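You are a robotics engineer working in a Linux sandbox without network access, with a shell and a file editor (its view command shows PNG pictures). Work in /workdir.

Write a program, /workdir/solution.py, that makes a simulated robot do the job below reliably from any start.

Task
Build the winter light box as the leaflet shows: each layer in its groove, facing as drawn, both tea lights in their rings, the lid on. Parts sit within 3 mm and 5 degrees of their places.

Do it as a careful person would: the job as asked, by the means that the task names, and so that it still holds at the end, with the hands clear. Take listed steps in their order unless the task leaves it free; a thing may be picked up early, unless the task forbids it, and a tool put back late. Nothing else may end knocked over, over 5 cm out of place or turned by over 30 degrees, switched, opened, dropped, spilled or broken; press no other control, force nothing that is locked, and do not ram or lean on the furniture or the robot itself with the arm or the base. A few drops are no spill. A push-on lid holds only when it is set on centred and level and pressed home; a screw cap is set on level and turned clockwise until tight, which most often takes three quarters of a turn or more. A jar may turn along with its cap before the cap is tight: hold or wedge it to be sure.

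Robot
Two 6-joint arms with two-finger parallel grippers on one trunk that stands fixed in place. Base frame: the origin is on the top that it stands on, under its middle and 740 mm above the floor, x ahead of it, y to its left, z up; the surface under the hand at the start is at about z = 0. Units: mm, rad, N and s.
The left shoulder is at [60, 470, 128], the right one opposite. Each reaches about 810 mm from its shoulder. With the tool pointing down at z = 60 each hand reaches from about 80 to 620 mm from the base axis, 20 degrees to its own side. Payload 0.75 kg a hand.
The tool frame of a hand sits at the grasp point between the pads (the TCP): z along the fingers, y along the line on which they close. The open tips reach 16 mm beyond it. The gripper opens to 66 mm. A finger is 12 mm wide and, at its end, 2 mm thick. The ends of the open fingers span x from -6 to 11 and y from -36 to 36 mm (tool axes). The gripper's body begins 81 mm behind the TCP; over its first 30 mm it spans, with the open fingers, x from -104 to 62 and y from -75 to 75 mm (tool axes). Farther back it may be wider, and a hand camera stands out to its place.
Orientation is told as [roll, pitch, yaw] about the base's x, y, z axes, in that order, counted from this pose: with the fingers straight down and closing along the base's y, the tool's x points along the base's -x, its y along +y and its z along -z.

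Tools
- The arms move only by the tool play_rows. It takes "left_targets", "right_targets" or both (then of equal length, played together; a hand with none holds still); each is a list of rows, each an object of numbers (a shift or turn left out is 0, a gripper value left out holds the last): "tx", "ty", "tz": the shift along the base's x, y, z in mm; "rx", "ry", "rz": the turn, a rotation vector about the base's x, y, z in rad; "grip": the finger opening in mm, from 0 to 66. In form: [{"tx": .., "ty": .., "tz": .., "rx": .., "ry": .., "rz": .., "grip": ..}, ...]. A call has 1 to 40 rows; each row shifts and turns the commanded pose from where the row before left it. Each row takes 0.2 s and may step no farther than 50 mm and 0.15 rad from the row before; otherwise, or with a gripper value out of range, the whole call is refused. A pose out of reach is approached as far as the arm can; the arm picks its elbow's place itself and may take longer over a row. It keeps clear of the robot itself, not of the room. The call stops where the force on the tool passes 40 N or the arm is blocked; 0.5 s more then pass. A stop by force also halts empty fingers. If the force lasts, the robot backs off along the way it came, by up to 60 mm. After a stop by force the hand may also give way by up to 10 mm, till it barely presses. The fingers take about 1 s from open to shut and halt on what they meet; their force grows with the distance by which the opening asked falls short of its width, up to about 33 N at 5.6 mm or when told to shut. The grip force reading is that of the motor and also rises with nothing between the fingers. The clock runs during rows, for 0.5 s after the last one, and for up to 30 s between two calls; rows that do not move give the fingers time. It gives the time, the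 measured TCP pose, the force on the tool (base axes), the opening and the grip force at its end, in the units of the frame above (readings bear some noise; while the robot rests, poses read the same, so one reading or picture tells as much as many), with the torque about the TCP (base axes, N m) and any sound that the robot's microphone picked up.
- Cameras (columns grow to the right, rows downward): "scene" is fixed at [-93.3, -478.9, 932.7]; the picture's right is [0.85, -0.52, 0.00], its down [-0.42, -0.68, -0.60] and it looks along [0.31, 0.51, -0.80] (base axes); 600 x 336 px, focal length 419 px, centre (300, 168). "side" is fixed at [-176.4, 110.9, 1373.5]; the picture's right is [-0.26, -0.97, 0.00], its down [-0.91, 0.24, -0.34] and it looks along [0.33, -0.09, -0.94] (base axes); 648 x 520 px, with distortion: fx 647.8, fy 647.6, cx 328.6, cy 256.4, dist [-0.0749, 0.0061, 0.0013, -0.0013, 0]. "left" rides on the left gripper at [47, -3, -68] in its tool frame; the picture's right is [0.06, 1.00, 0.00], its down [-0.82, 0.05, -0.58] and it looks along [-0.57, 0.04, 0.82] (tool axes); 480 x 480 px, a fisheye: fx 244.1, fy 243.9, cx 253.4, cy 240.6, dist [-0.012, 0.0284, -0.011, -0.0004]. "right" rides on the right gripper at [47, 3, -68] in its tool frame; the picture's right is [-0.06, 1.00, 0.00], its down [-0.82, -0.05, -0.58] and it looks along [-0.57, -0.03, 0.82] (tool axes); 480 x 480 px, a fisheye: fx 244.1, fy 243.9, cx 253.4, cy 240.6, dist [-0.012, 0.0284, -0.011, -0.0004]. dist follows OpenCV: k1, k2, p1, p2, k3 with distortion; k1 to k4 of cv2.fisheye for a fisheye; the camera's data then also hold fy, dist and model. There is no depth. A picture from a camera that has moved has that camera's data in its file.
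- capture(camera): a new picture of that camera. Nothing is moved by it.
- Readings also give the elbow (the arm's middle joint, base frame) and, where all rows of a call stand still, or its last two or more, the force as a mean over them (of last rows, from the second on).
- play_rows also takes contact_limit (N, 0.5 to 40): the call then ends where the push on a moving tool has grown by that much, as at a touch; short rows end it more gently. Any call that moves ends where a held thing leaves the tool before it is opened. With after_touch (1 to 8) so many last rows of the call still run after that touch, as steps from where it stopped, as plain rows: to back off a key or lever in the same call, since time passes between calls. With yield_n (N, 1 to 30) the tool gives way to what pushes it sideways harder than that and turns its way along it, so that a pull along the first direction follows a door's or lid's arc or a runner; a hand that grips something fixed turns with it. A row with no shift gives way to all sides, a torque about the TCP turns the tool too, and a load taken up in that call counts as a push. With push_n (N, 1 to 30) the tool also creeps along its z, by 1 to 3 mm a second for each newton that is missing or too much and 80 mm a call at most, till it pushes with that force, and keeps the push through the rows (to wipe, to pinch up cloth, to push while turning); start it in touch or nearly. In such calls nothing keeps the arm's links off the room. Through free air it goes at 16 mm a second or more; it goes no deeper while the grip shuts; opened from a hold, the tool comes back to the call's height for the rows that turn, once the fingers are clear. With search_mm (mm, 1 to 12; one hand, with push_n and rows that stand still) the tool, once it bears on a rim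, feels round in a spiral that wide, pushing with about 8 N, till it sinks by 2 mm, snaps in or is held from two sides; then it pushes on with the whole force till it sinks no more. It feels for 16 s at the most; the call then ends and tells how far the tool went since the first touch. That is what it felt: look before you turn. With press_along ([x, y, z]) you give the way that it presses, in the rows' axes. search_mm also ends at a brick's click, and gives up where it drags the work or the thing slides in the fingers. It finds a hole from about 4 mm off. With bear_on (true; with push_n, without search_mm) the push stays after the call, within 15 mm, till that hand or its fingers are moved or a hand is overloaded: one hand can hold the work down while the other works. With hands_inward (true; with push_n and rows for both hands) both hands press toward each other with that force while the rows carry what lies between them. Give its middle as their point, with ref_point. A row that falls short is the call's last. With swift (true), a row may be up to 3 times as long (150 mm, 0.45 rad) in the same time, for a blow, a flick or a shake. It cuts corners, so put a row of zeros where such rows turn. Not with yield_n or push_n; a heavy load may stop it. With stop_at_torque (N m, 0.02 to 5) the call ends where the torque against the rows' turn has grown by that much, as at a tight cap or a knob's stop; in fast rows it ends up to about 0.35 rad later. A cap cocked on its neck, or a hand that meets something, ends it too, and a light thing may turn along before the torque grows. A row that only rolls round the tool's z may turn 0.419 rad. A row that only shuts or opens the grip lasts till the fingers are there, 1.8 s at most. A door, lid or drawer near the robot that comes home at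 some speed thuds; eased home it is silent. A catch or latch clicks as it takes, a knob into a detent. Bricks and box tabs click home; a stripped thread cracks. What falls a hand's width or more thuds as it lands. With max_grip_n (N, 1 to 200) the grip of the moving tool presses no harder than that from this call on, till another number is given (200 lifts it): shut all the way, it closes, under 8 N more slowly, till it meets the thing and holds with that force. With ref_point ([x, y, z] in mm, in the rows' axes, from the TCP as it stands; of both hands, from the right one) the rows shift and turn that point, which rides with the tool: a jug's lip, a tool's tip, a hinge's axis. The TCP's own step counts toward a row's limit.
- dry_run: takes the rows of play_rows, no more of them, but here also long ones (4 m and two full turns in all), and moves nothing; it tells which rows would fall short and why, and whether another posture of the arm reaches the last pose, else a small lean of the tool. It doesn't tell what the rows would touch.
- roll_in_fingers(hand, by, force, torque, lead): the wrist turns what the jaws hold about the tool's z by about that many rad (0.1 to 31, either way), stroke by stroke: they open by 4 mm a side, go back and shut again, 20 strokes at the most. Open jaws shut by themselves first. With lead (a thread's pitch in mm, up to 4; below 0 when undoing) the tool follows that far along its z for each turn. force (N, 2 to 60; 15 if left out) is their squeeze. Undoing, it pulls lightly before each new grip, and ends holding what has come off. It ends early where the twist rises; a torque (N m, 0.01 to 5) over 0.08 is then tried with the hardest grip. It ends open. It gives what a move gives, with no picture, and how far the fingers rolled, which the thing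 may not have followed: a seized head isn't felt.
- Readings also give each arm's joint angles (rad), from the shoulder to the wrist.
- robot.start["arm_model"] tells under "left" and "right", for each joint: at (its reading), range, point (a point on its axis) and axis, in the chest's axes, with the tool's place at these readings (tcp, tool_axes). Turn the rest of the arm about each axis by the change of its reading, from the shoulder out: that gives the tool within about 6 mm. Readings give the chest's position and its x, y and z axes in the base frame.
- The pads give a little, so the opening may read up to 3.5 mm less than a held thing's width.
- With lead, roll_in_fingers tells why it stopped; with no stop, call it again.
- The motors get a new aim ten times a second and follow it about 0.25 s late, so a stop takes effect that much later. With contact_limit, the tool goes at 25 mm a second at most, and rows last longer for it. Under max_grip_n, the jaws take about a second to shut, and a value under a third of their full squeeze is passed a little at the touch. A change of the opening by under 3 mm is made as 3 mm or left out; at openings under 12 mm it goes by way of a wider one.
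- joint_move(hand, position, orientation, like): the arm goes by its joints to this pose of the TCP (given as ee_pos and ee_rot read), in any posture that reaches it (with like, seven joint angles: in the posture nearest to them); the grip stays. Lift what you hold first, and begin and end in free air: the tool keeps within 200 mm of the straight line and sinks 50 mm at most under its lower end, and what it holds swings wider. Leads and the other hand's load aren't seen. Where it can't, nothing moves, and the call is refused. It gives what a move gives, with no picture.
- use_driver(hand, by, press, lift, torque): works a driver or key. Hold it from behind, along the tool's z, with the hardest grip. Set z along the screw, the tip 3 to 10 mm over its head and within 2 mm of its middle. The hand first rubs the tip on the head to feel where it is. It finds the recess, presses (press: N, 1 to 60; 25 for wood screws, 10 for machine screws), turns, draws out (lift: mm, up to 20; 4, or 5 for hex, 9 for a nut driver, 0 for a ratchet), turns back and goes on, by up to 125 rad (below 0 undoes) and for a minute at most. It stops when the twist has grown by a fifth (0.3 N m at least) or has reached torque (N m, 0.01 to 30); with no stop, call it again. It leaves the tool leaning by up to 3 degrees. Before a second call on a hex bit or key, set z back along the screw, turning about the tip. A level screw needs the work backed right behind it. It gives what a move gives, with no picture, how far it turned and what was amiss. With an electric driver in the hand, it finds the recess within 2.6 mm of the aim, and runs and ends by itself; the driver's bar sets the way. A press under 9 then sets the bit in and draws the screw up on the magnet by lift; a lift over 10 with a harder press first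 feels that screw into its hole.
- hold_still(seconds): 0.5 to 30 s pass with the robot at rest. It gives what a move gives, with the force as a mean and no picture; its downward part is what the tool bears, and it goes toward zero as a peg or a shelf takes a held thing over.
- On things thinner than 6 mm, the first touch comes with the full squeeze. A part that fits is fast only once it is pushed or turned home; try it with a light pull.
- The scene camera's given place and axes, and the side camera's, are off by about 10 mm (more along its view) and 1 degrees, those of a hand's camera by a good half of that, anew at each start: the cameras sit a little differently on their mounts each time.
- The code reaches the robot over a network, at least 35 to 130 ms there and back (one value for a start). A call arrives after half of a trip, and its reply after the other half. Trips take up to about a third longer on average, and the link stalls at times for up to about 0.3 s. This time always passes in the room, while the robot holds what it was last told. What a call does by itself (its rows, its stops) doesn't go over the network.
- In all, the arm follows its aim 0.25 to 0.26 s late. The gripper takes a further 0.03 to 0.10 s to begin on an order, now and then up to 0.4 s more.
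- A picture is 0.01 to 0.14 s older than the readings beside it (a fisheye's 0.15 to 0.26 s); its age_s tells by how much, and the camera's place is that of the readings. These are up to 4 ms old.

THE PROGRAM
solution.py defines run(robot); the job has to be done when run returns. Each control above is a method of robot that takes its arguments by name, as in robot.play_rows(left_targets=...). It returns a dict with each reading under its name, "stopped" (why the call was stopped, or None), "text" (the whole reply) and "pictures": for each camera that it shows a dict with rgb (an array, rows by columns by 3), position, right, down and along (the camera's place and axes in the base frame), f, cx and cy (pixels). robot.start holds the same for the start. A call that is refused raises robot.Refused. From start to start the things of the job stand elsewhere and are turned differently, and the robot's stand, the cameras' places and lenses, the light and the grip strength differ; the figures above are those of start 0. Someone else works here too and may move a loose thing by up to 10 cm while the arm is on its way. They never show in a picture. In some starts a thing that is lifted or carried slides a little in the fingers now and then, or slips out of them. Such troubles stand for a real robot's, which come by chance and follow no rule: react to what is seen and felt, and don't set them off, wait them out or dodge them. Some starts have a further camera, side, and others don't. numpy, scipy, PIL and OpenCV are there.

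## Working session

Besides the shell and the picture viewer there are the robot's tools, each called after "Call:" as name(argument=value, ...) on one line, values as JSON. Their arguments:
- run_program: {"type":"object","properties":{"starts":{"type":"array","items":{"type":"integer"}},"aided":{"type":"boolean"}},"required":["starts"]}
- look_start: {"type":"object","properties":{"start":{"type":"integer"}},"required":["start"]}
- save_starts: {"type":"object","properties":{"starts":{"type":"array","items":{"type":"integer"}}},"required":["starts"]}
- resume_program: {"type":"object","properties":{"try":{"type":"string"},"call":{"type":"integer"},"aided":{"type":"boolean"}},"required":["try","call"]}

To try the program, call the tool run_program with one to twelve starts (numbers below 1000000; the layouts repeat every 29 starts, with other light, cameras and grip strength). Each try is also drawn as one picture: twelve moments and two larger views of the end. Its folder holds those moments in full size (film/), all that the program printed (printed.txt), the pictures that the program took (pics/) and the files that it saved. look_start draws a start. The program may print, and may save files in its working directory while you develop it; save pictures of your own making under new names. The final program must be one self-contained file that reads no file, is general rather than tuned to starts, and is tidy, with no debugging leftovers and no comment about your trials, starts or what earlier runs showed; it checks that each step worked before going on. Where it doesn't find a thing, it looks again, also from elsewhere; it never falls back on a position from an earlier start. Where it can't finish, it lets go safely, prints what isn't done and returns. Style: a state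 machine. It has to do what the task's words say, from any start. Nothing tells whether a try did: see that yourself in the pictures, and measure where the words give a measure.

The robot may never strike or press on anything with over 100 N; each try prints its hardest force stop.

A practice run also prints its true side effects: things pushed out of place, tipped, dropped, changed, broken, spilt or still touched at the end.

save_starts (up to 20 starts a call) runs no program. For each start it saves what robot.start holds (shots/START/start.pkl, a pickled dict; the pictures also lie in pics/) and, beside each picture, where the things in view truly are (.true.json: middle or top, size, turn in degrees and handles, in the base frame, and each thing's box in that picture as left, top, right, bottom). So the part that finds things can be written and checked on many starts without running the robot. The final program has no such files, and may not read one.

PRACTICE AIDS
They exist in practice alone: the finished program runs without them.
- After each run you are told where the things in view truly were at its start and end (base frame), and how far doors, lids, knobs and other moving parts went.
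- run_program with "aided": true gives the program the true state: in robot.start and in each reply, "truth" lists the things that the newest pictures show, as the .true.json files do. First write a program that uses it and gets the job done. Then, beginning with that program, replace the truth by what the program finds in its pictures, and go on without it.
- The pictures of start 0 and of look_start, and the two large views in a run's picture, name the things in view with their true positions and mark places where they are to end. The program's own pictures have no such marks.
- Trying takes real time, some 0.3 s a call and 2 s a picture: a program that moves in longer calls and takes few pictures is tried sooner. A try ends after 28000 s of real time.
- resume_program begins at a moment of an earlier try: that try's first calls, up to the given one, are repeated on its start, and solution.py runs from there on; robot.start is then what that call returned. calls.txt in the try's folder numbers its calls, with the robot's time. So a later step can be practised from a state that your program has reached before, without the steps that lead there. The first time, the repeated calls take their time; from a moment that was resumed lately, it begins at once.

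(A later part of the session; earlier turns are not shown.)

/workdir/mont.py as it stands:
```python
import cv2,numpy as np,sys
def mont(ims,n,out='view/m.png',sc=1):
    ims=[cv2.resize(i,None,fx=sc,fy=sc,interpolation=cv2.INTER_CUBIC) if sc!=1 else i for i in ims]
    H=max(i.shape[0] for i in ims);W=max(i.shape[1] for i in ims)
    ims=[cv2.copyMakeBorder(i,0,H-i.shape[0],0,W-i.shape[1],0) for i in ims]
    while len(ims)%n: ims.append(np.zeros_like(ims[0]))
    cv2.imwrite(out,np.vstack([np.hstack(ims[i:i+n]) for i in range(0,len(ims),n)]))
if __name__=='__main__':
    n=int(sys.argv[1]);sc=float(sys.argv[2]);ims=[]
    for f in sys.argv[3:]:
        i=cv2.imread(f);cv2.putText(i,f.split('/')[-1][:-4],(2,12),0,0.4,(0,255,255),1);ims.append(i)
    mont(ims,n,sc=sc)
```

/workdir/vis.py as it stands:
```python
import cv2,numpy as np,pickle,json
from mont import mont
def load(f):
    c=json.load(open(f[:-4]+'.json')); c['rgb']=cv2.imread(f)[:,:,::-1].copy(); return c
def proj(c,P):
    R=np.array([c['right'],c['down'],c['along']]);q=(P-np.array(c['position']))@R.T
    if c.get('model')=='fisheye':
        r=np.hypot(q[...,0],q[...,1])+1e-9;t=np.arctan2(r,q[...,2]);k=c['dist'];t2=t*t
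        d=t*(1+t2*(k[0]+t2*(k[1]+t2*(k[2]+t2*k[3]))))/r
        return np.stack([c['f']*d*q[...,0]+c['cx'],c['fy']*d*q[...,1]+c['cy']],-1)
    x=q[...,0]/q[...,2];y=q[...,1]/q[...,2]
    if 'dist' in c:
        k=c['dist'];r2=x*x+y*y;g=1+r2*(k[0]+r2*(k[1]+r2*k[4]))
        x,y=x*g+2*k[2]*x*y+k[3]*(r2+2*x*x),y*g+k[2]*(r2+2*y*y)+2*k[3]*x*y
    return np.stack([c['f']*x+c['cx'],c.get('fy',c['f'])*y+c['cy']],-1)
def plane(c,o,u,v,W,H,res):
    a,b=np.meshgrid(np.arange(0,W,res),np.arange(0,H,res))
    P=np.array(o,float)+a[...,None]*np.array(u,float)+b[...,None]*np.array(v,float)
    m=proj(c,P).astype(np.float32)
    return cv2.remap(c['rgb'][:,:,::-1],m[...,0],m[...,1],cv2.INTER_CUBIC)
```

View /workdir/view/m.png

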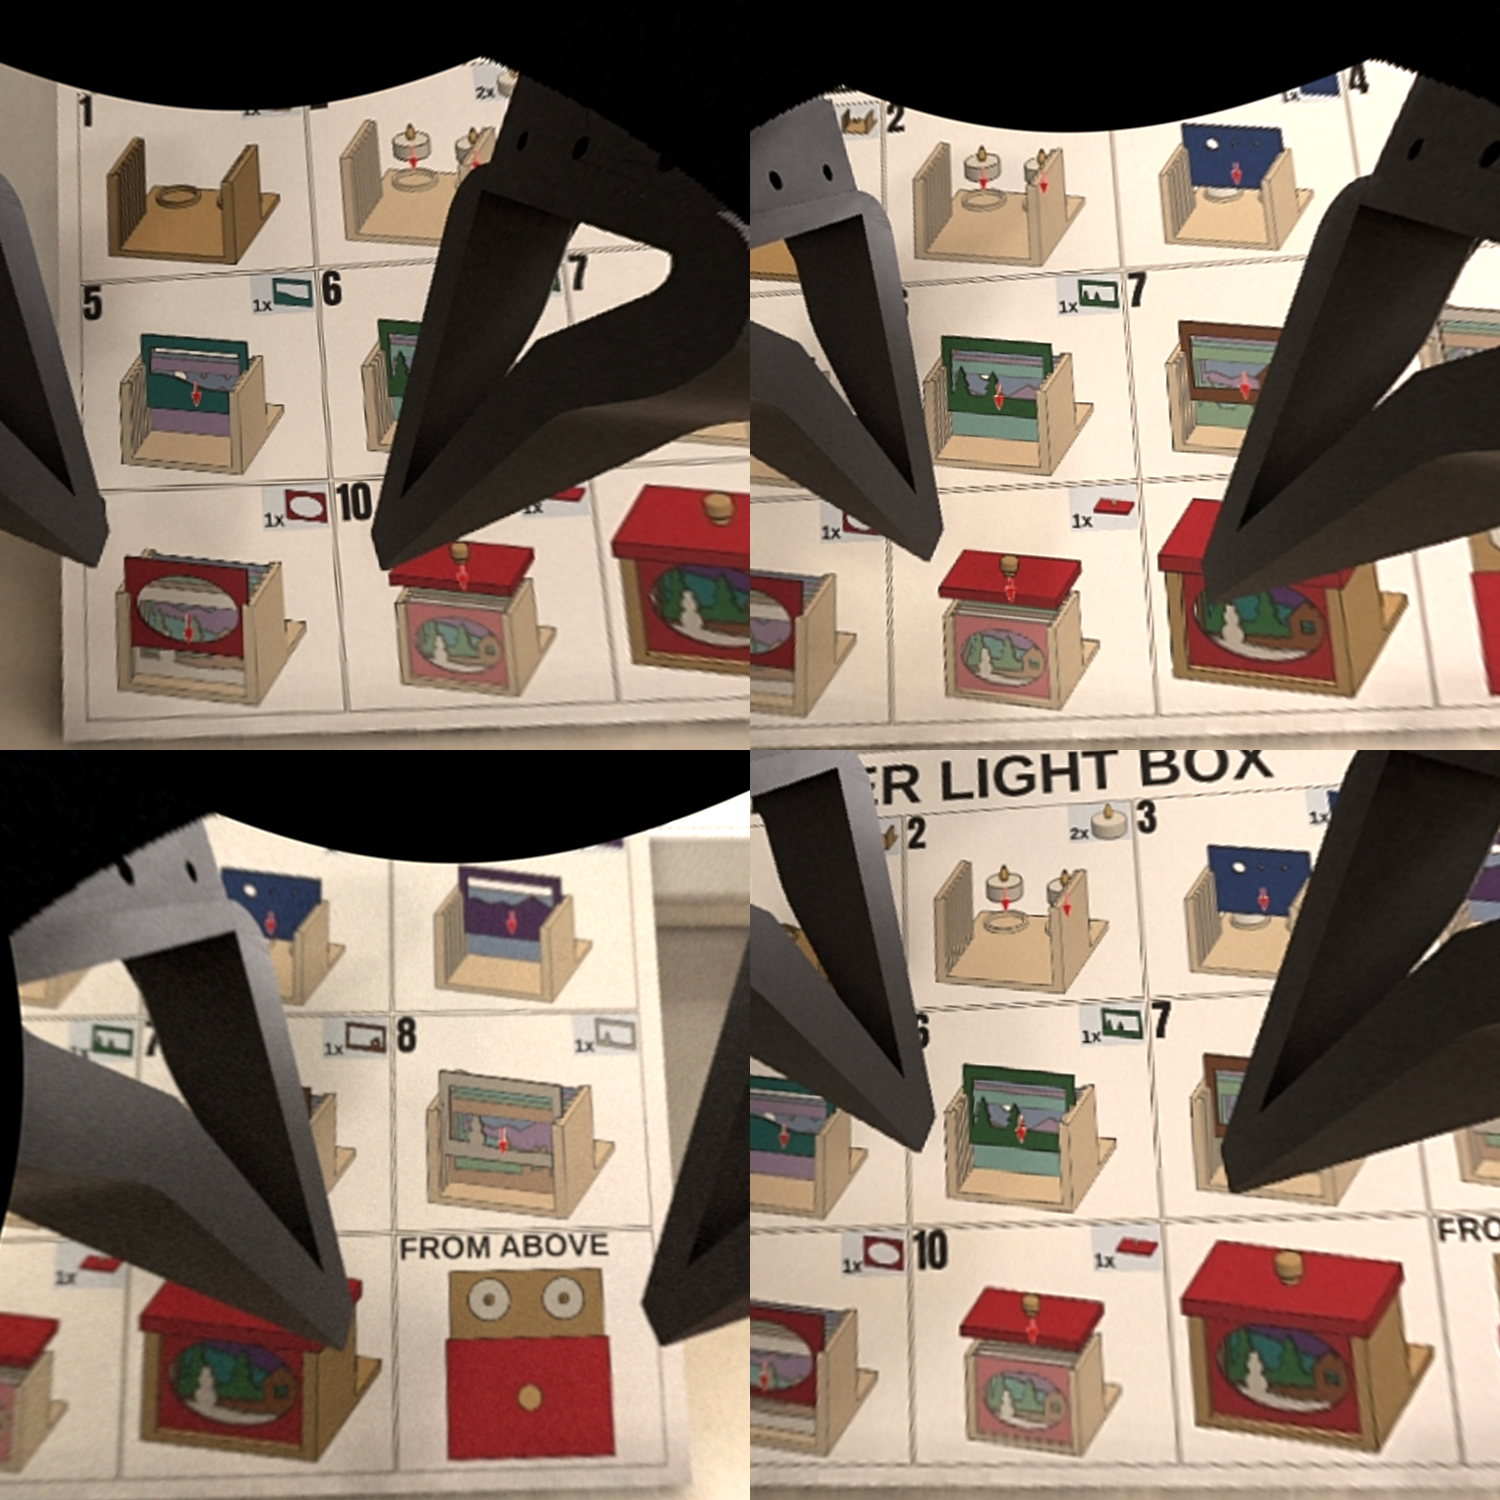

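```bash
cd /workdir; python3 -c "
from vis import *
d='runs/004_start0/pics/'
a=cv2.imread(d+'020_left.png')[50:350,90:400]
b=cv2.imread(d+'022_left.png')[120:420,90:400]
mont([cv2.resize(np.clip(i*1.2,0,255).astype(np.uint8),None,fx=3,fy=3,interpolation=cv2.INTER_LANCZOS4) for i in (a,b)],2)
"
```

```text
(no output)
```

View /workdir/view/m.png

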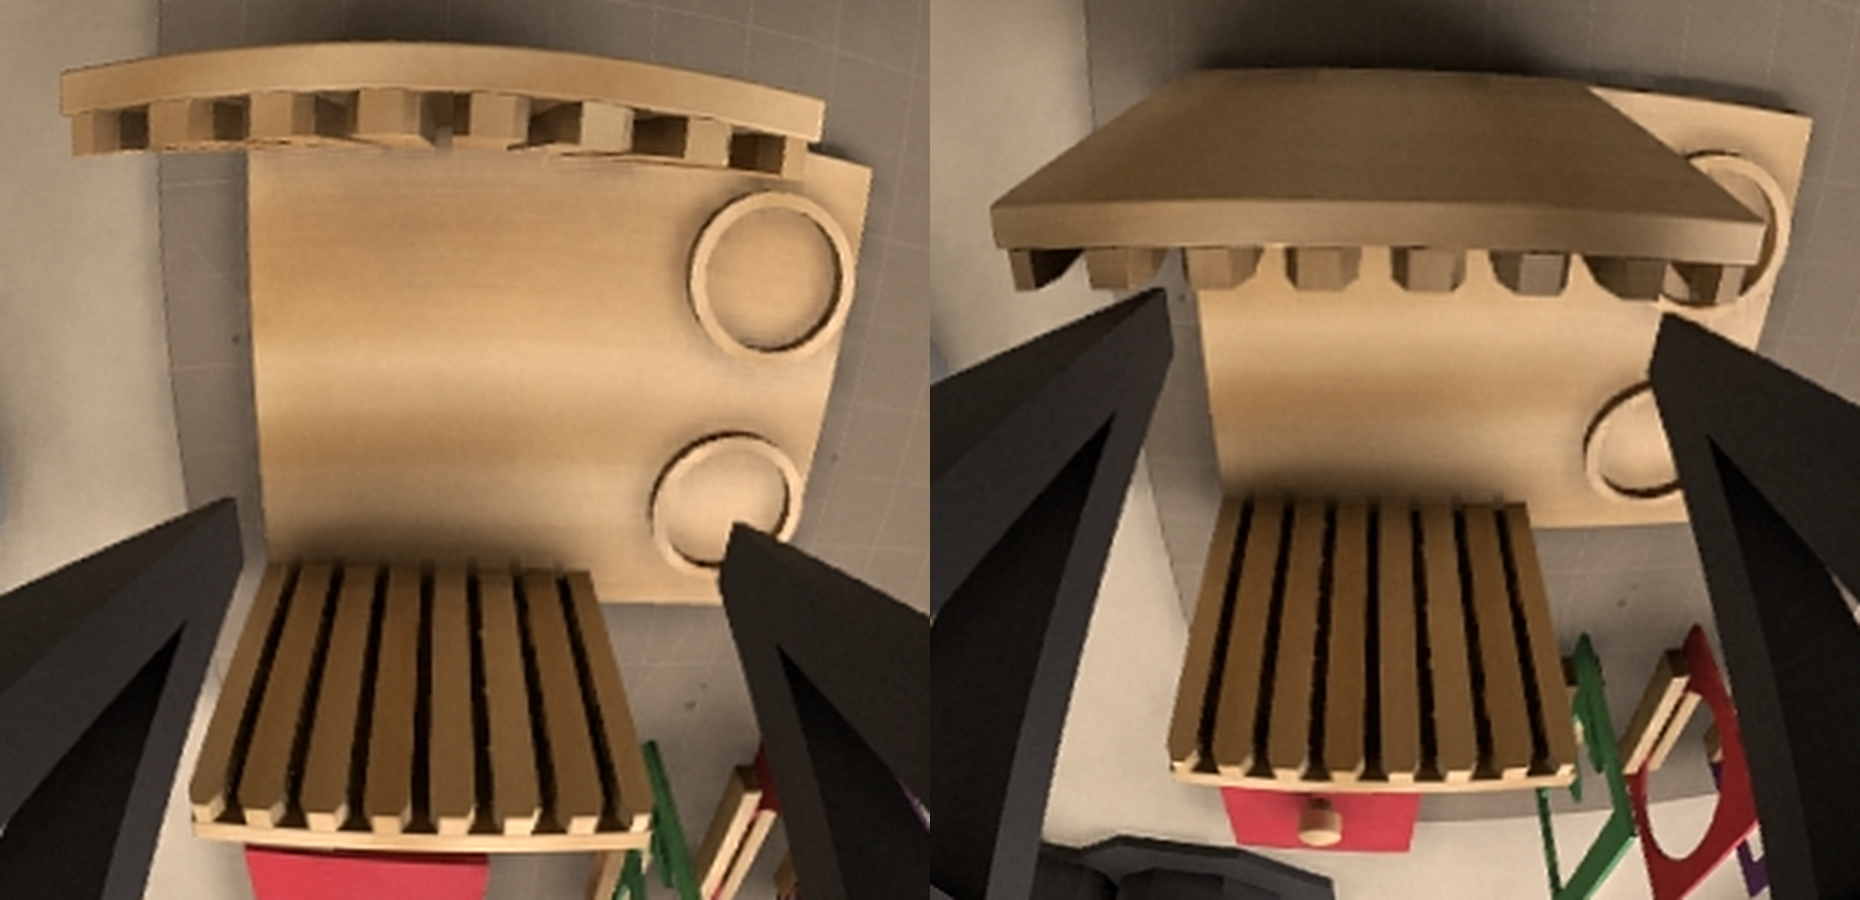

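```bash
cd /workdir; cat > t2.py <<'E'
from vis import *
from scipy.optimize import least_squares
from scipy.spatial.transform import Rotation as Ro
np.set_printoptions(precision=2,suppress=True,linewidth=200)
d='runs/004_start0/pics/'
c=load(d+'020_left.png')
uv=np.array([(61,73),(824,101),(62,113),(821,142),(193,837),(650,846),(872,169),(267,562),(590,572)])/3+[90,50]-1/3
c0=np.array([225,30,0])
def cam(x):
    e=dict(c);R=Ro.from_rotvec(x[3:6]).as_matrix()
    e['position']=np.array(c['position'])-c0+x[:3]
    for k in('right','down','along'): e[k]=R@np.array(c[k])
    return e
def pts(x):
    xb,zb,yi=x[6:9]
    return np.array([(-80,70,107),(xb,70,107),(-80,yi,107),(xb,yi,107),(-80,-70,107),(xb,-70,107),(80,70,zb),(-80,-58,zb),(xb,-58,zb)])
r=least_squares(lambda x:(proj(cam(x),pts(x))-uv).ravel(),[0,0,0,0,0,0,18,12,64])
print(r.x,np.degrees(r.x[3:6]),r.fun)
e=cam(r.x)
def grid(im,o,res,su,sv):
    im=im.copy()
    for k in range(0,im.shape[1],int(10/res)): cv2.line(im,(k,0),(k,8),(0,255,255),1);cv2.putText(im,str(int(o[0]+su*k*res)),(k,20),0,0.4,(0,255,255))
    for k in range(0,im.shape[0],int(10/res)): cv2.line(im,(0,k),(8,k),(0,255,255),1);cv2.putText(im,str(int(o[1]+sv*k*res)),(10,k+4),0,0.4,(0,255,255))
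    return im
a=grid(plane(e,[-90,80,107],[1,0,0],[0,-1,0],120,30,0.1),(-90,80),0.1,1,-1)
b=grid(plane(e,[-90,-58,120],[1,0,0],[0,0,-1],120,40,0.1),(-90,120),0.1,1,-1)
f=grid(plane(e,[-90,80,r.x[7]+4],[1,0,0],[0,-1,0],180,160,0.25),(-90,80),0.25,1,-1)
cv2.imwrite('view/m.png',np.vstack([a,b,cv2.copyMakeBorder(f,0,0,0,480,0)]))
E
python3 t2.py
```

```text
[ 2.59  5.49  3.46  0.06 -0.05 -0.01 16.94 14.95 64.38] [ 3.51 -2.96 -0.36] [-0.02 -0.3   0.44  0.06 -0.24  0.14 -0.25 -0.17  0.46 -0.25 -0.44  0.01 -0.32  0.31  0.1   0.29  0.28 -0.03]
```

View /workdir/view/m.png

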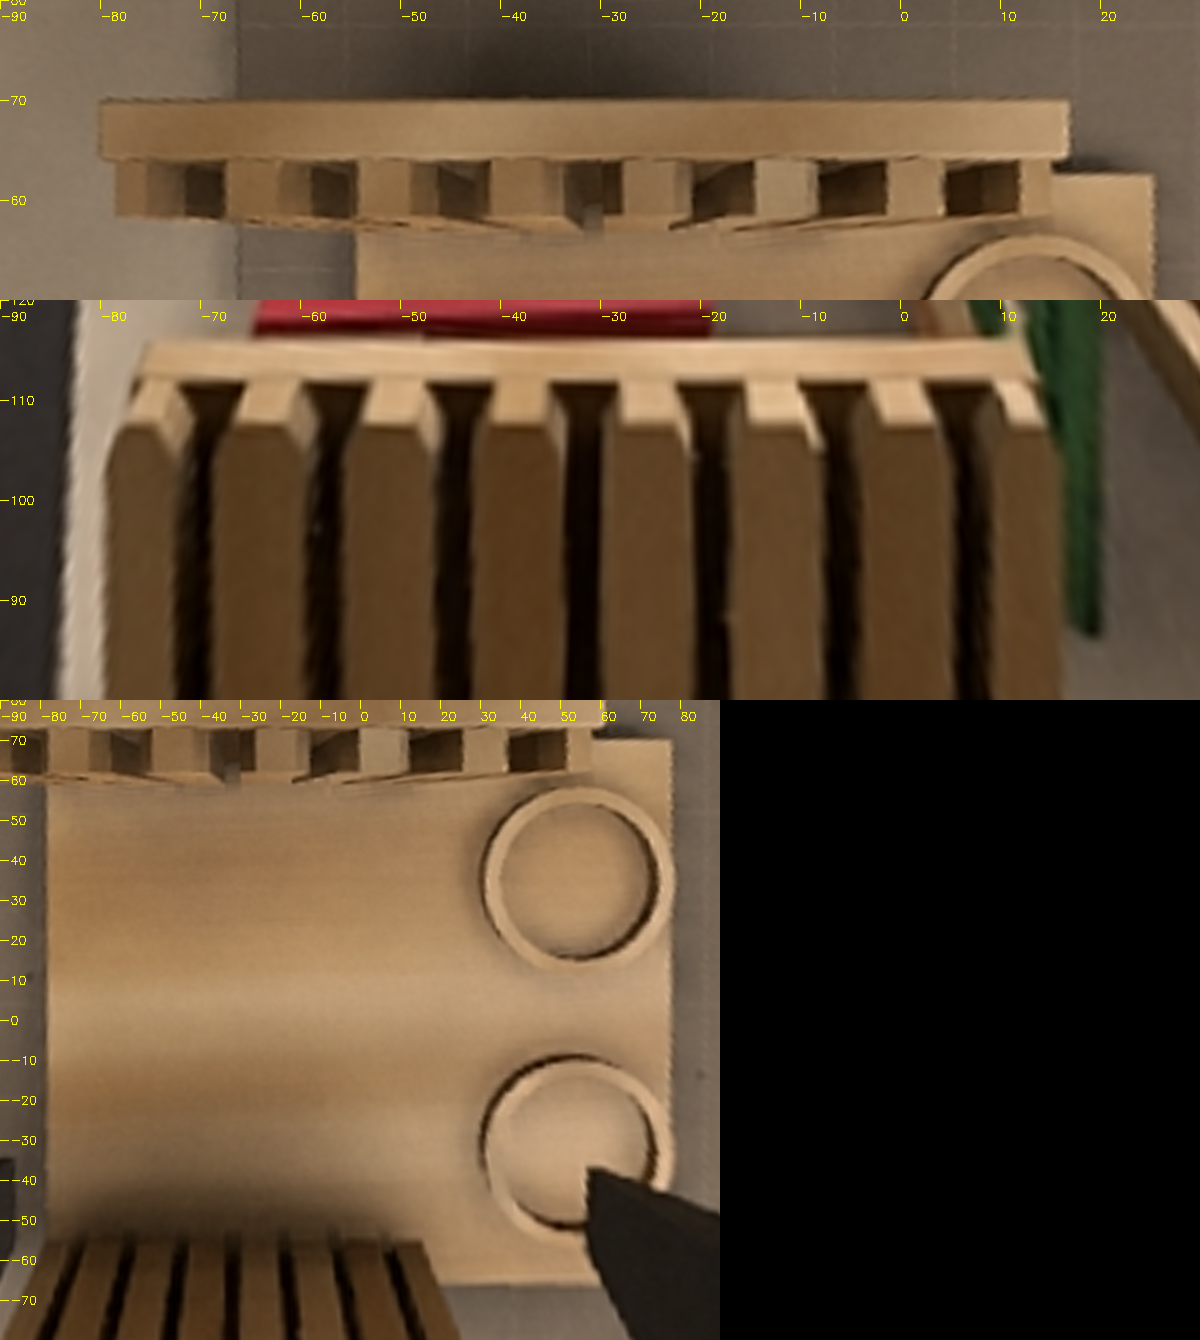

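```bash
cd /workdir; cat > t3.py <<'E'
import pickle,numpy as np
from scipy.spatial.transform import Rotation as Ro
np.set_printoptions(precision=2,suppress=True,linewidth=200)
R0=np.diag([-1.,1,-1])
def rot(rpy): return Ro.from_euler('xyz',rpy).as_matrix()@R0
st=pickle.load(open('shots/0/start.pkl','rb'))
L=pickle.load(open('runs/004_start0/log.pkl','rb'))
J=[0,1,3,4,5,6]
def fk(h,q):
    m=st['arm_model'][h];R=np.eye(3);t=np.array([0,0,128.]);ax=[];pt=[]
    for j,a in zip(J,q):
        w=np.array(m['axis'][j]);w/=np.linalg.norm(w);p=np.array(m['point'][j])
        ax.append(R@w);pt.append(R@p+t)
        Q=Ro.from_rotvec(w*(a-m['at'][j])).as_matrix()
        t=t+R@(p-Q@p);R=R@Q
    p=R@m['tcp']+t;ax=np.array(ax)
    return p,R@np.array(m['tool_axes']).T,np.vstack([np.cross(ax,p-np.array(pt)).T,ax.T])
def ik(h,q,p,R):
    for i in range(20):
        a,b,Jm=fk(h,q);q=q+np.linalg.solve(Jm,np.r_[p-a,Ro.from_matrix(R@b.T).as_rotvec()])
    return q
prev={}
for k,h,p,R,o in L:
    if k!='move':continue
    q=np.array(o[h+'_joint angles'])[J]
    a,b,Jm=fk(h,q)
    qc=ik(h,q,p,R)
    tau=Jm.T@np.r_[np.array(o[h+'_contact_force'])/1000,o[h+'_ft_torque']]
    print(h[0],a-o[h+'_ee_pos'],'q',q,'dq',np.sign(np.round(q-prev.get(h,q),2)).astype(int),'qc-q mrad',np.round((qc-q)*1000).astype(int),'tau',tau)
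    prev[h]=q
for h in ['left','right']:
    print(fk(h,np.zeros(6))[:2]); print(fk(h,np.zeros(6))[2])
print(L[1][4]['truth'][:1], {k:v for k,v in L[1][4]['pictures']['left'].items() if k!='rgb'})
E
python3 t3.py
```

```text
l [-0.3  -0.3  -0.27] q [ 0.74 -0.01  1.55  0.    1.61  0.74] dq [0 0 0 0 0 0] qc-q mrad [ -1   3 -13   0  -2  -2] tau [-0.29  0.66  3.08 -0.17  1.9  -0.11]
l [-0.16 -0.7  -0.11] q [ 0.74  0.37  1.22 -0.12  1.44  0.74] dq [ 0  1 -1 -1 -1  0] qc-q mrad [ -6   3 -18   2   1   0] tau [-0.14  1.26  3.62  0.23  2.51 -0.03]
l [ 0.11 -0.34  0.11] q [ 0.78  0.33  1.51 -0.2   1.14  0.84] dq [ 1 -1  1 -1 -1  1] qc-q mrad [  5 -17  -8  -1   6   5] tau [ 0.34  0.07 -3.25 -0.16 -2.34 -0.08]
l [ 0.12  0.06 -0.52] q [ 0.88  0.62  0.84 -0.17  1.5   0.71] dq [ 1  1 -1  1  1 -1] qc-q mrad [  2   1 -32   2  20  -9] tau [-0.46  1.76  4.05  0.11  3.25  0.1 ]
l [-0.41 -0.27  0.09] q [ 0.9   0.59  1.11 -0.18  1.28  0.76] dq [ 1 -1  1 -1 -1  1] qc-q mrad [  2 -26 -10   2   9   2] tau [-0.03  0.08 -3.71 -0.23 -3.27 -0.06]
l [ 0.14  0.17 -0.28] q [0.88 0.51 1.12 0.   1.54 0.19] dq [-1 -1  1  1  1 -1] qc-q mrad [ -2 -21 -25  -3  19  -8] tau [-0.31  1.79  0.35 -0.15 -0.7   0.06]
l [-0.27  0.09 -0.17] q [1.15 0.37 1.29 0.   1.5  0.62] dq [ 1 -1  1  0 -1  1] qc-q mrad [  2 -15  -6  -2   6  11] tau [-0.17 -0.4  -3.64 -0.05 -2.62 -0.07]
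l [-0.3  -0.15  0.11] q [ 1.27  0.37  1.33  0.01  1.45 -0.29] dq [ 1  0  1  0 -1 -1] qc-q mrad [ 6 -3 -4 -7  0 -7] tau [-0.33 -0.94 -2.27 -0.18 -1.2   0.1 ]
l [-0.28 -0.15 -0.39] q [ 1.27  0.37  1.4   0.01  1.37 -0.29] dq [ 0  0  1  0 -1  0] qc-q mrad [ 6  7 -2 -7 -4 -3] tau [-0.19 -1.42 -1.13 -0.11 -0.14  0.08]
l [ 0.02  0.15 -0.07] q [ 1.24  0.25  1.62  0.01  1.29 -0.34] dq [-1 -1  1  0 -1 -1] qc-q mrad [ -1 -23   4  -9   2   1] tau [ 0.49 -0.09 -3.15  0.3  -2.14  0.11]
l [-0.29  0.1  -0.55] q [ 1.26  0.35  1.2   0.01  1.6  -0.31] dq [ 1  1 -1  0  1  1] qc-q mrad [  8   8 -27 -10  11   9] tau [-0.53  0.77  3.18 -0.33  2.16 -0.13]
l [ 0.53  0.06 -0.58] q [ 1.22  0.15  1.54  0.14  1.15 -0.38] dq [-1 -1  1  1 -1 -1] qc-q mrad [ -1 -20   2  -8  -8  -1] tau [-0.31 -0.3  -3.53  0.09 -2.38  0.07]
l [ 0.42 -0.19  0.05] q [ 1.05 -0.25  2.06  0.02  1.32 -0.52] dq [-1 -1  1 -1  1 -1] qc-q mrad [  7   2   0 -19  -2  11] tau [ 0.33 -0.32 -2.45  0.41 -1.51  0.09]
l [-0.36 -0.03 -0.14] q [ 0.82 -0.07  1.99  0.02  1.24 -0.75] dq [-1  1 -1  0 -1 -1] qc-q mrad [ 10  13 -16 -20 -10  16] tau [0.14 0.69 2.97 0.13 1.67 0.12]
l [ 0.34  0.09 -0.36] q [ 1.03 -0.2   2.12 -0.01  1.22  1.02] dq [ 1 -1  1 -1 -1  1] qc-q mrad [ 1 -2  0 10 -3  1] tau [-0.15 -0.16 -2.74 -0.23 -1.66 -0.11]
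l [-0.09  0.23  0.12] q [ 1.28 -0.21  2.34 -0.31  0.96  1.46] dq [ 1 -1  1 -1 -1  1] qc-q mrad [ -7  12   1   6 -15 -12] tau [-0.15 -0.69 -1.18 -0.33 -0.19 -0.07]
l [0.3  0.17 0.12] q [ 1.04 -0.26  1.95 -0.02  1.45  1.05] dq [-1 -1 -1  1  1 -1] qc-q mrad [-18   8 -14  17   7 -21] tau [0.15 0.46 2.24 0.15 1.06 0.08]
l [ 0.12 -0.06 -0.16] q [ 0.29 -0.37  1.87  0.    1.64  0.29] dq [-1 -1 -1  1  1 -1] qc-q mrad [-4 10 -6  0 -3 -8] tau [0.15 0.33 2.23 0.17 1.   0.12]
r [-0.12 -0.23 -0.05] q [ 0.46 -0.29  1.81 -0.01  1.63  0.46] dq [0 0 0 0 0 0] qc-q mrad [ 5 -7  3  7 -4  7] tau [-0.02  0.43 -1.25 -0.07 -1.16 -0.1 ]
r [-0.43  0.69  0.42] q [ 0.82  0.54  0.94 -0.13  1.55  0.81] dq [ 1  1 -1 -1 -1  1] qc-q mrad [ -4  15 -42   7  12  -1] tau [-0.63  1.43  3.94 -0.02  3.04 -0.13]
r [ 0.37 -0.53 -0.42] q [ 0.87  0.49  1.26 -0.22  1.26  0.92] dq [ 1 -1  1 -1 -1  1] qc-q mrad [  1 -21  -5   7  -4  -4] tau [ 0.15 -0.43 -4.   -0.31 -3.03 -0.11]
r [ 0.34  0.16 -0.03] q [ 0.87  0.47  1.17 -0.02  1.53  0.88] dq [ 0 -1 -1  1  1 -1] qc-q mrad [ -4 -14 -24  24   8 -11] tau [-0.05  2.09  1.88 -0.04  0.48  0.08]
r [ 0.16  0.25 -0.06] q [ 1.    0.06  1.84 -0.02  1.26  1.  ] dq [ 1 -1  1  1 -1  1] qc-q mrad [ -8 -17  12  17 -10 -11] tau [ 0.3   0.05 -2.87 -0.06 -1.92 -0.14]
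r [ 0.11  0.15 -0.21] q [ 1.21  0.    2.08 -0.3   1.01  1.36] dq [ 1 -1  1 -1 -1  1] qc-q mrad [ -4  -6   6   4 -16   3] tau [ 0.44  0.22 -2.38 -0.18 -1.57 -0.1 ]
r [0.14 0.07 0.33] q [ 1.06 -0.04  1.85  0.01  1.33 -0.5 ] dq [-1 -1 -1  1  1 -1] qc-q mrad [  3  10 -16  -9   4   0] tau [0.14 0.84 2.95 0.16 1.45 0.13]
r [ 0.19 -0.28 -0.11] q [ 1.3   0.6   0.94  0.01  1.62 -0.27] dq [ 1  1 -1  0  1  1] qc-q mrad [  3   3 -23  -5  13   9] tau [ 0.24  1.97  4.52  0.06  3.3  -0.16]
r [0.35 0.01 0.01] q [ 1.27  0.35  1.27  0.11  1.22 -0.32] dq [-1 -1  1  1 -1 -1] qc-q mrad [ -1 -21  -5  -3   6  -6] tau [-0.46 -0.14 -3.46 -0.01 -2.67  0.09]
(array([119.52, 470.03, 927.64]), array([[ 1.,  0., -0.],
       [-0.,  1., -0.],
       [ 0., -0.,  1.]]))
[[  0.03 799.64 499.66  -0.   199.73  -0.03]
 [-59.52  -0.11  -0.07   0.03  -0.03   0.09]
 [  0.   -59.52   0.09  -0.     0.08   0.  ]
 [  0.     0.     0.    -0.     0.    -0.  ]
 [  0.     1.     1.    -0.     1.     0.  ]
 [ -1.     0.    -0.    -1.    -0.    -1.  ]]
(array([ 119.35, -470.03,  927.68]), array([[ 1., -0., -0.],
       [ 0.,  1., -0.],
       [ 0.,  0.,  1.]]))
[[  0.03 799.68 499.69   0.02 199.74   0.04]
 [ 59.35   0.02   0.01  -0.15  -0.    -0.1 ]
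 [ -0.   -59.35   0.23  -0.     0.15  -0.  ]
 [  0.    -0.    -0.    -0.     0.    -0.  ]
 [  0.     1.     1.    -0.     1.    -0.  ]
 [  1.     0.     0.     1.     0.     1.  ]]
[{'name': 'red oval layer', 'centre': [328.0, -170.0, 52.0], 'size': [126.0, 3.0, 92.0], 'yaw': -90.0, 'tilt': 0, 'foot_top_z': [6.0, 98.0]}] {'position': array([276.2, 228.7, 305.7]), 'right': array([-0.06,  1.  ,  0.01]), 'down': array([0.82, 0.04, 0.57]), 'along': array([ 0.57,  0.04, -0.82]), 'f': 244.1, 'cx': 253.4, 'cy': 240.6, 'fy': 243.9, 'dist': array([-0.01,  0.03, -0.01, -0.  ]), 'model': 'fisheye', 'age_s': 0.255}
```

```bash
cd /workdir; cat > kin.py <<'E'
import math, pickle
import numpy as np
from scipy.spatial.transform import Rotation as Ro
np.set_printoptions(precision=2,suppress=True,linewidth=200)
R0=np.diag([-1.,1,-1])
def rot(rpy): return Ro.from_euler('xyz',rpy).as_matrix()@R0
def E(yaw,tilt=0,roll=0):
    return Ro.from_euler('z',yaw,degrees=True).as_matrix()@Ro.from_euler('y',-tilt,degrees=True).as_matrix()@Ro.from_euler('x',roll,degrees=True).as_matrix()@R0
JI=[0,1,3,4,5,6]
def fk(h,q):
    s=1 if h=='left' else -1
    axes=np.array([[0,0,-s],[0,1,0],[0,1,0],[0,0,-s],[0,1,0],[0,0,-s]],float)
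    offs=np.array([[60,470*s,128],[0,0,0],[59.55,0,300],[0,0,200],[0,0,100],[0,0,100]],float)
    R=np.eye(3);p=np.zeros(3);ax=[];pt=[]
    for w,o,a in zip(axes,offs,q):
        p=p+R@o;ax.append(R@w);pt.append(p);R=R@Ro.from_rotvec(w*a).as_matrix()
    p=p+R@[0,0,99.7];ax=np.array(ax)
    return p,R,np.vstack([np.cross(ax,p-np.array(pt)).T,ax.T])
def ik(h,q,p,R):
    for i in range(30):
        a,b,Jm=fk(h,q);d=np.linalg.solve(Jm,np.r_[p-a,Ro.from_matrix(R@b.T).as_rotvec()])
        q=q+d/max(1,abs(d).max()/0.3)
        if abs(d).max()<1e-7:break
    return q
LOG=[]
class Arm:
    def __init__(s,robot,h):
        s.r=robot;s.h=h;s.last=robot.start
        s.p=np.array(robot.start[h+'_ee_pos']);s.R=rot(robot.start[h+'_ee_rot']);s.tag=''
    def q(s): return np.array(s.last[s.h+'_joint angles'])[JI]
    def go(s,p,R,step=30,grip=None,still=0,**kw):
        d=np.array(p,float)-s.p; w=Ro.from_matrix(R@s.R.T).as_rotvec()
        n=max(1,int(math.ceil(max(np.linalg.norm(d)/step,np.linalg.norm(w)/0.12))))
        row=dict(zip(('tx','ty','tz','rx','ry','rz'),map(float,np.r_[d,w]/n)))
        if grip is not None: row['grip']=grip
        o=s.r.play_rows(**{s.h+'_targets':[row]*n+[{}]*still},**kw)
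        s.p=np.array(p,float);s.R=R;s.last=o
        if o['stopped']: print(s.tag,o['stopped'])
        LOG.append(('move',s.h,s.p.copy(),R.copy(),o,s.tag))
        return o
    def pic(s,cam=None):
        o=s.r.capture(camera=cam or s.h); o.update({k:v for k,v in s.last.items() if k not in o}); LOG.append(('pic',cam or s.h,s.p.copy(),s.R.copy(),o,s.tag)); return o
def thing(robot,name): return [t for t in robot.start['truth'] if name in t['name']]
E
cat kin.py > solution.py; cat >> solution.py <<'E'
def run(robot):
    c=thing(robot,'grooved')[0]['centre'];c=np.array([c[0],c[1],0.])
    L=Arm(robot,'left');Rr=Arm(robot,'right')
    L.tag='fingers'
    L.go(c+[100,200,260],E(0));
    for g in (66,45,25,10,0,66):
        L.go(L.p,L.R,grip=g,still=6);L.pic()
    L.tag='approach'
    L.go(c+[-30,30,225],E(-90,30),still=2);L.pic()
    p0=L.p.copy();R=L.R
    for ax in range(3):
        L.tag='cart%d'%ax
        k=0
        for sg,n in ((1,6),(-1,12),(1,6)):
            for i in range(n):
                L.go(L.p+sg*np.eye(3)[ax]*1.0,R);k+=1
                if k%3==0:L.pic()
    L.tag='joint'
    q=ik('left',L.q(),L.p,L.R);k=0
    for sg,n in ((1,8),(-1,16),(1,16),(-1,8)):
        for i in range(n):
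            q=q+sg*0.004*np.array([.5,1,-1,1,1,1]);L.go(*fk('left',q)[:2]);k+=1
            if k%4==0:L.pic()
    L.tag='hold'
    for i in range(3):
        L.last=robot.hold_still(seconds=3);LOG.append(('move','left',L.p.copy(),L.R.copy(),L.last,'hold'))
    L.tag='geom'
    for p,R in [([-30,0,150],E(-90,0)),([20,-30,150],E(-90,0)),([-50,-20,150],E(-90,15)),([50,10,150],E(-45,0)),([60,20,150],E(0,0)),([-10,10,160],E(0,10)),([70,20,150],E(-140,0)),([70,20,240],E(-90,0)),([70,200,240],E(-45,0))]:
        L.go(c+p,R,still=2);L.pic()
    pickle.dump(LOG,open('log.pkl','wb'))
E
```

```text
(no output)
```

Call:
run_program(starts=[0], aided=true)

```text
start 0: the program ran to its end; ended at 156 s after 192 calls; force stops 0; side effects: none; picture: runs/005_start0/film.png
truly, at the start (base frame, mm): red oval layer middle [328.0, -170.0, 52.0], turned -90.0 degrees; white snowman layer middle [228.0, 230.0, 52.0], turned -90.0 degrees; brown cottage layer middle [378.0, 230.0, 52.0], turned -90.0 degrees; green fir layer middle [278.0, -170.0, 52.0], turned -90.0 degrees; teal hill layer middle [278.0, 230.0, 52.0], turned -90.0 degrees; purple mountain layer middle [378.0, -170.0, 52.0], turned -90.0 degrees; blue sky layer middle [328.0, 230.0, 52.0], turned -90.0 degrees; battery tea light middle [126.0, 328.0, 25.0], turned -6.0 degrees; battery tea light middle [170.0, 249.0, 25.0], turned 59.0 degrees; red case lid middle [165.0, -243.0, 24.0], turned -92.0 degrees; grooved case middle [225.0, 30.0, 57.0], turned -90.0 degrees; beige project board middle [268.0, 30.0, 11.0], turned -90.0 degrees; light box leaflet middle [536.0, 30.0, 133.0], turned -90.0 degrees
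truly, at the end (base frame, mm): red oval layer middle [328.0, -170.0, 52.0], turned -90.0 degrees; white snowman layer middle [228.0, 230.0, 52.0], turned -90.0 degrees; brown cottage layer middle [378.0, 230.0, 52.0], turned -90.0 degrees; green fir layer middle [278.0, -170.0, 52.0], turned -90.0 degrees; teal hill layer middle [278.0, 230.0, 52.0], turned -90.0 degrees; purple mountain layer middle [378.0, -170.0, 52.0], turned -90.0 degrees; blue sky layer middle [328.0, 230.0, 52.0], turned -90.0 degrees; battery tea light middle [126.0, 328.0, 25.0], turned -6.0 degrees; battery tea light middle [170.0, 249.0, 25.0], turned 59.0 degrees; red case lid middle [165.0, -243.0, 24.0], turned -92.0 degrees; grooved case middle [225.0, 30.0, 57.0], turned -90.0 degrees; beige project board middle [268.0, 30.0, 11.0], turned -90.0 degrees; light box leaflet middle [536.0, 30.0, 133.0], turned -90.0 degrees
```

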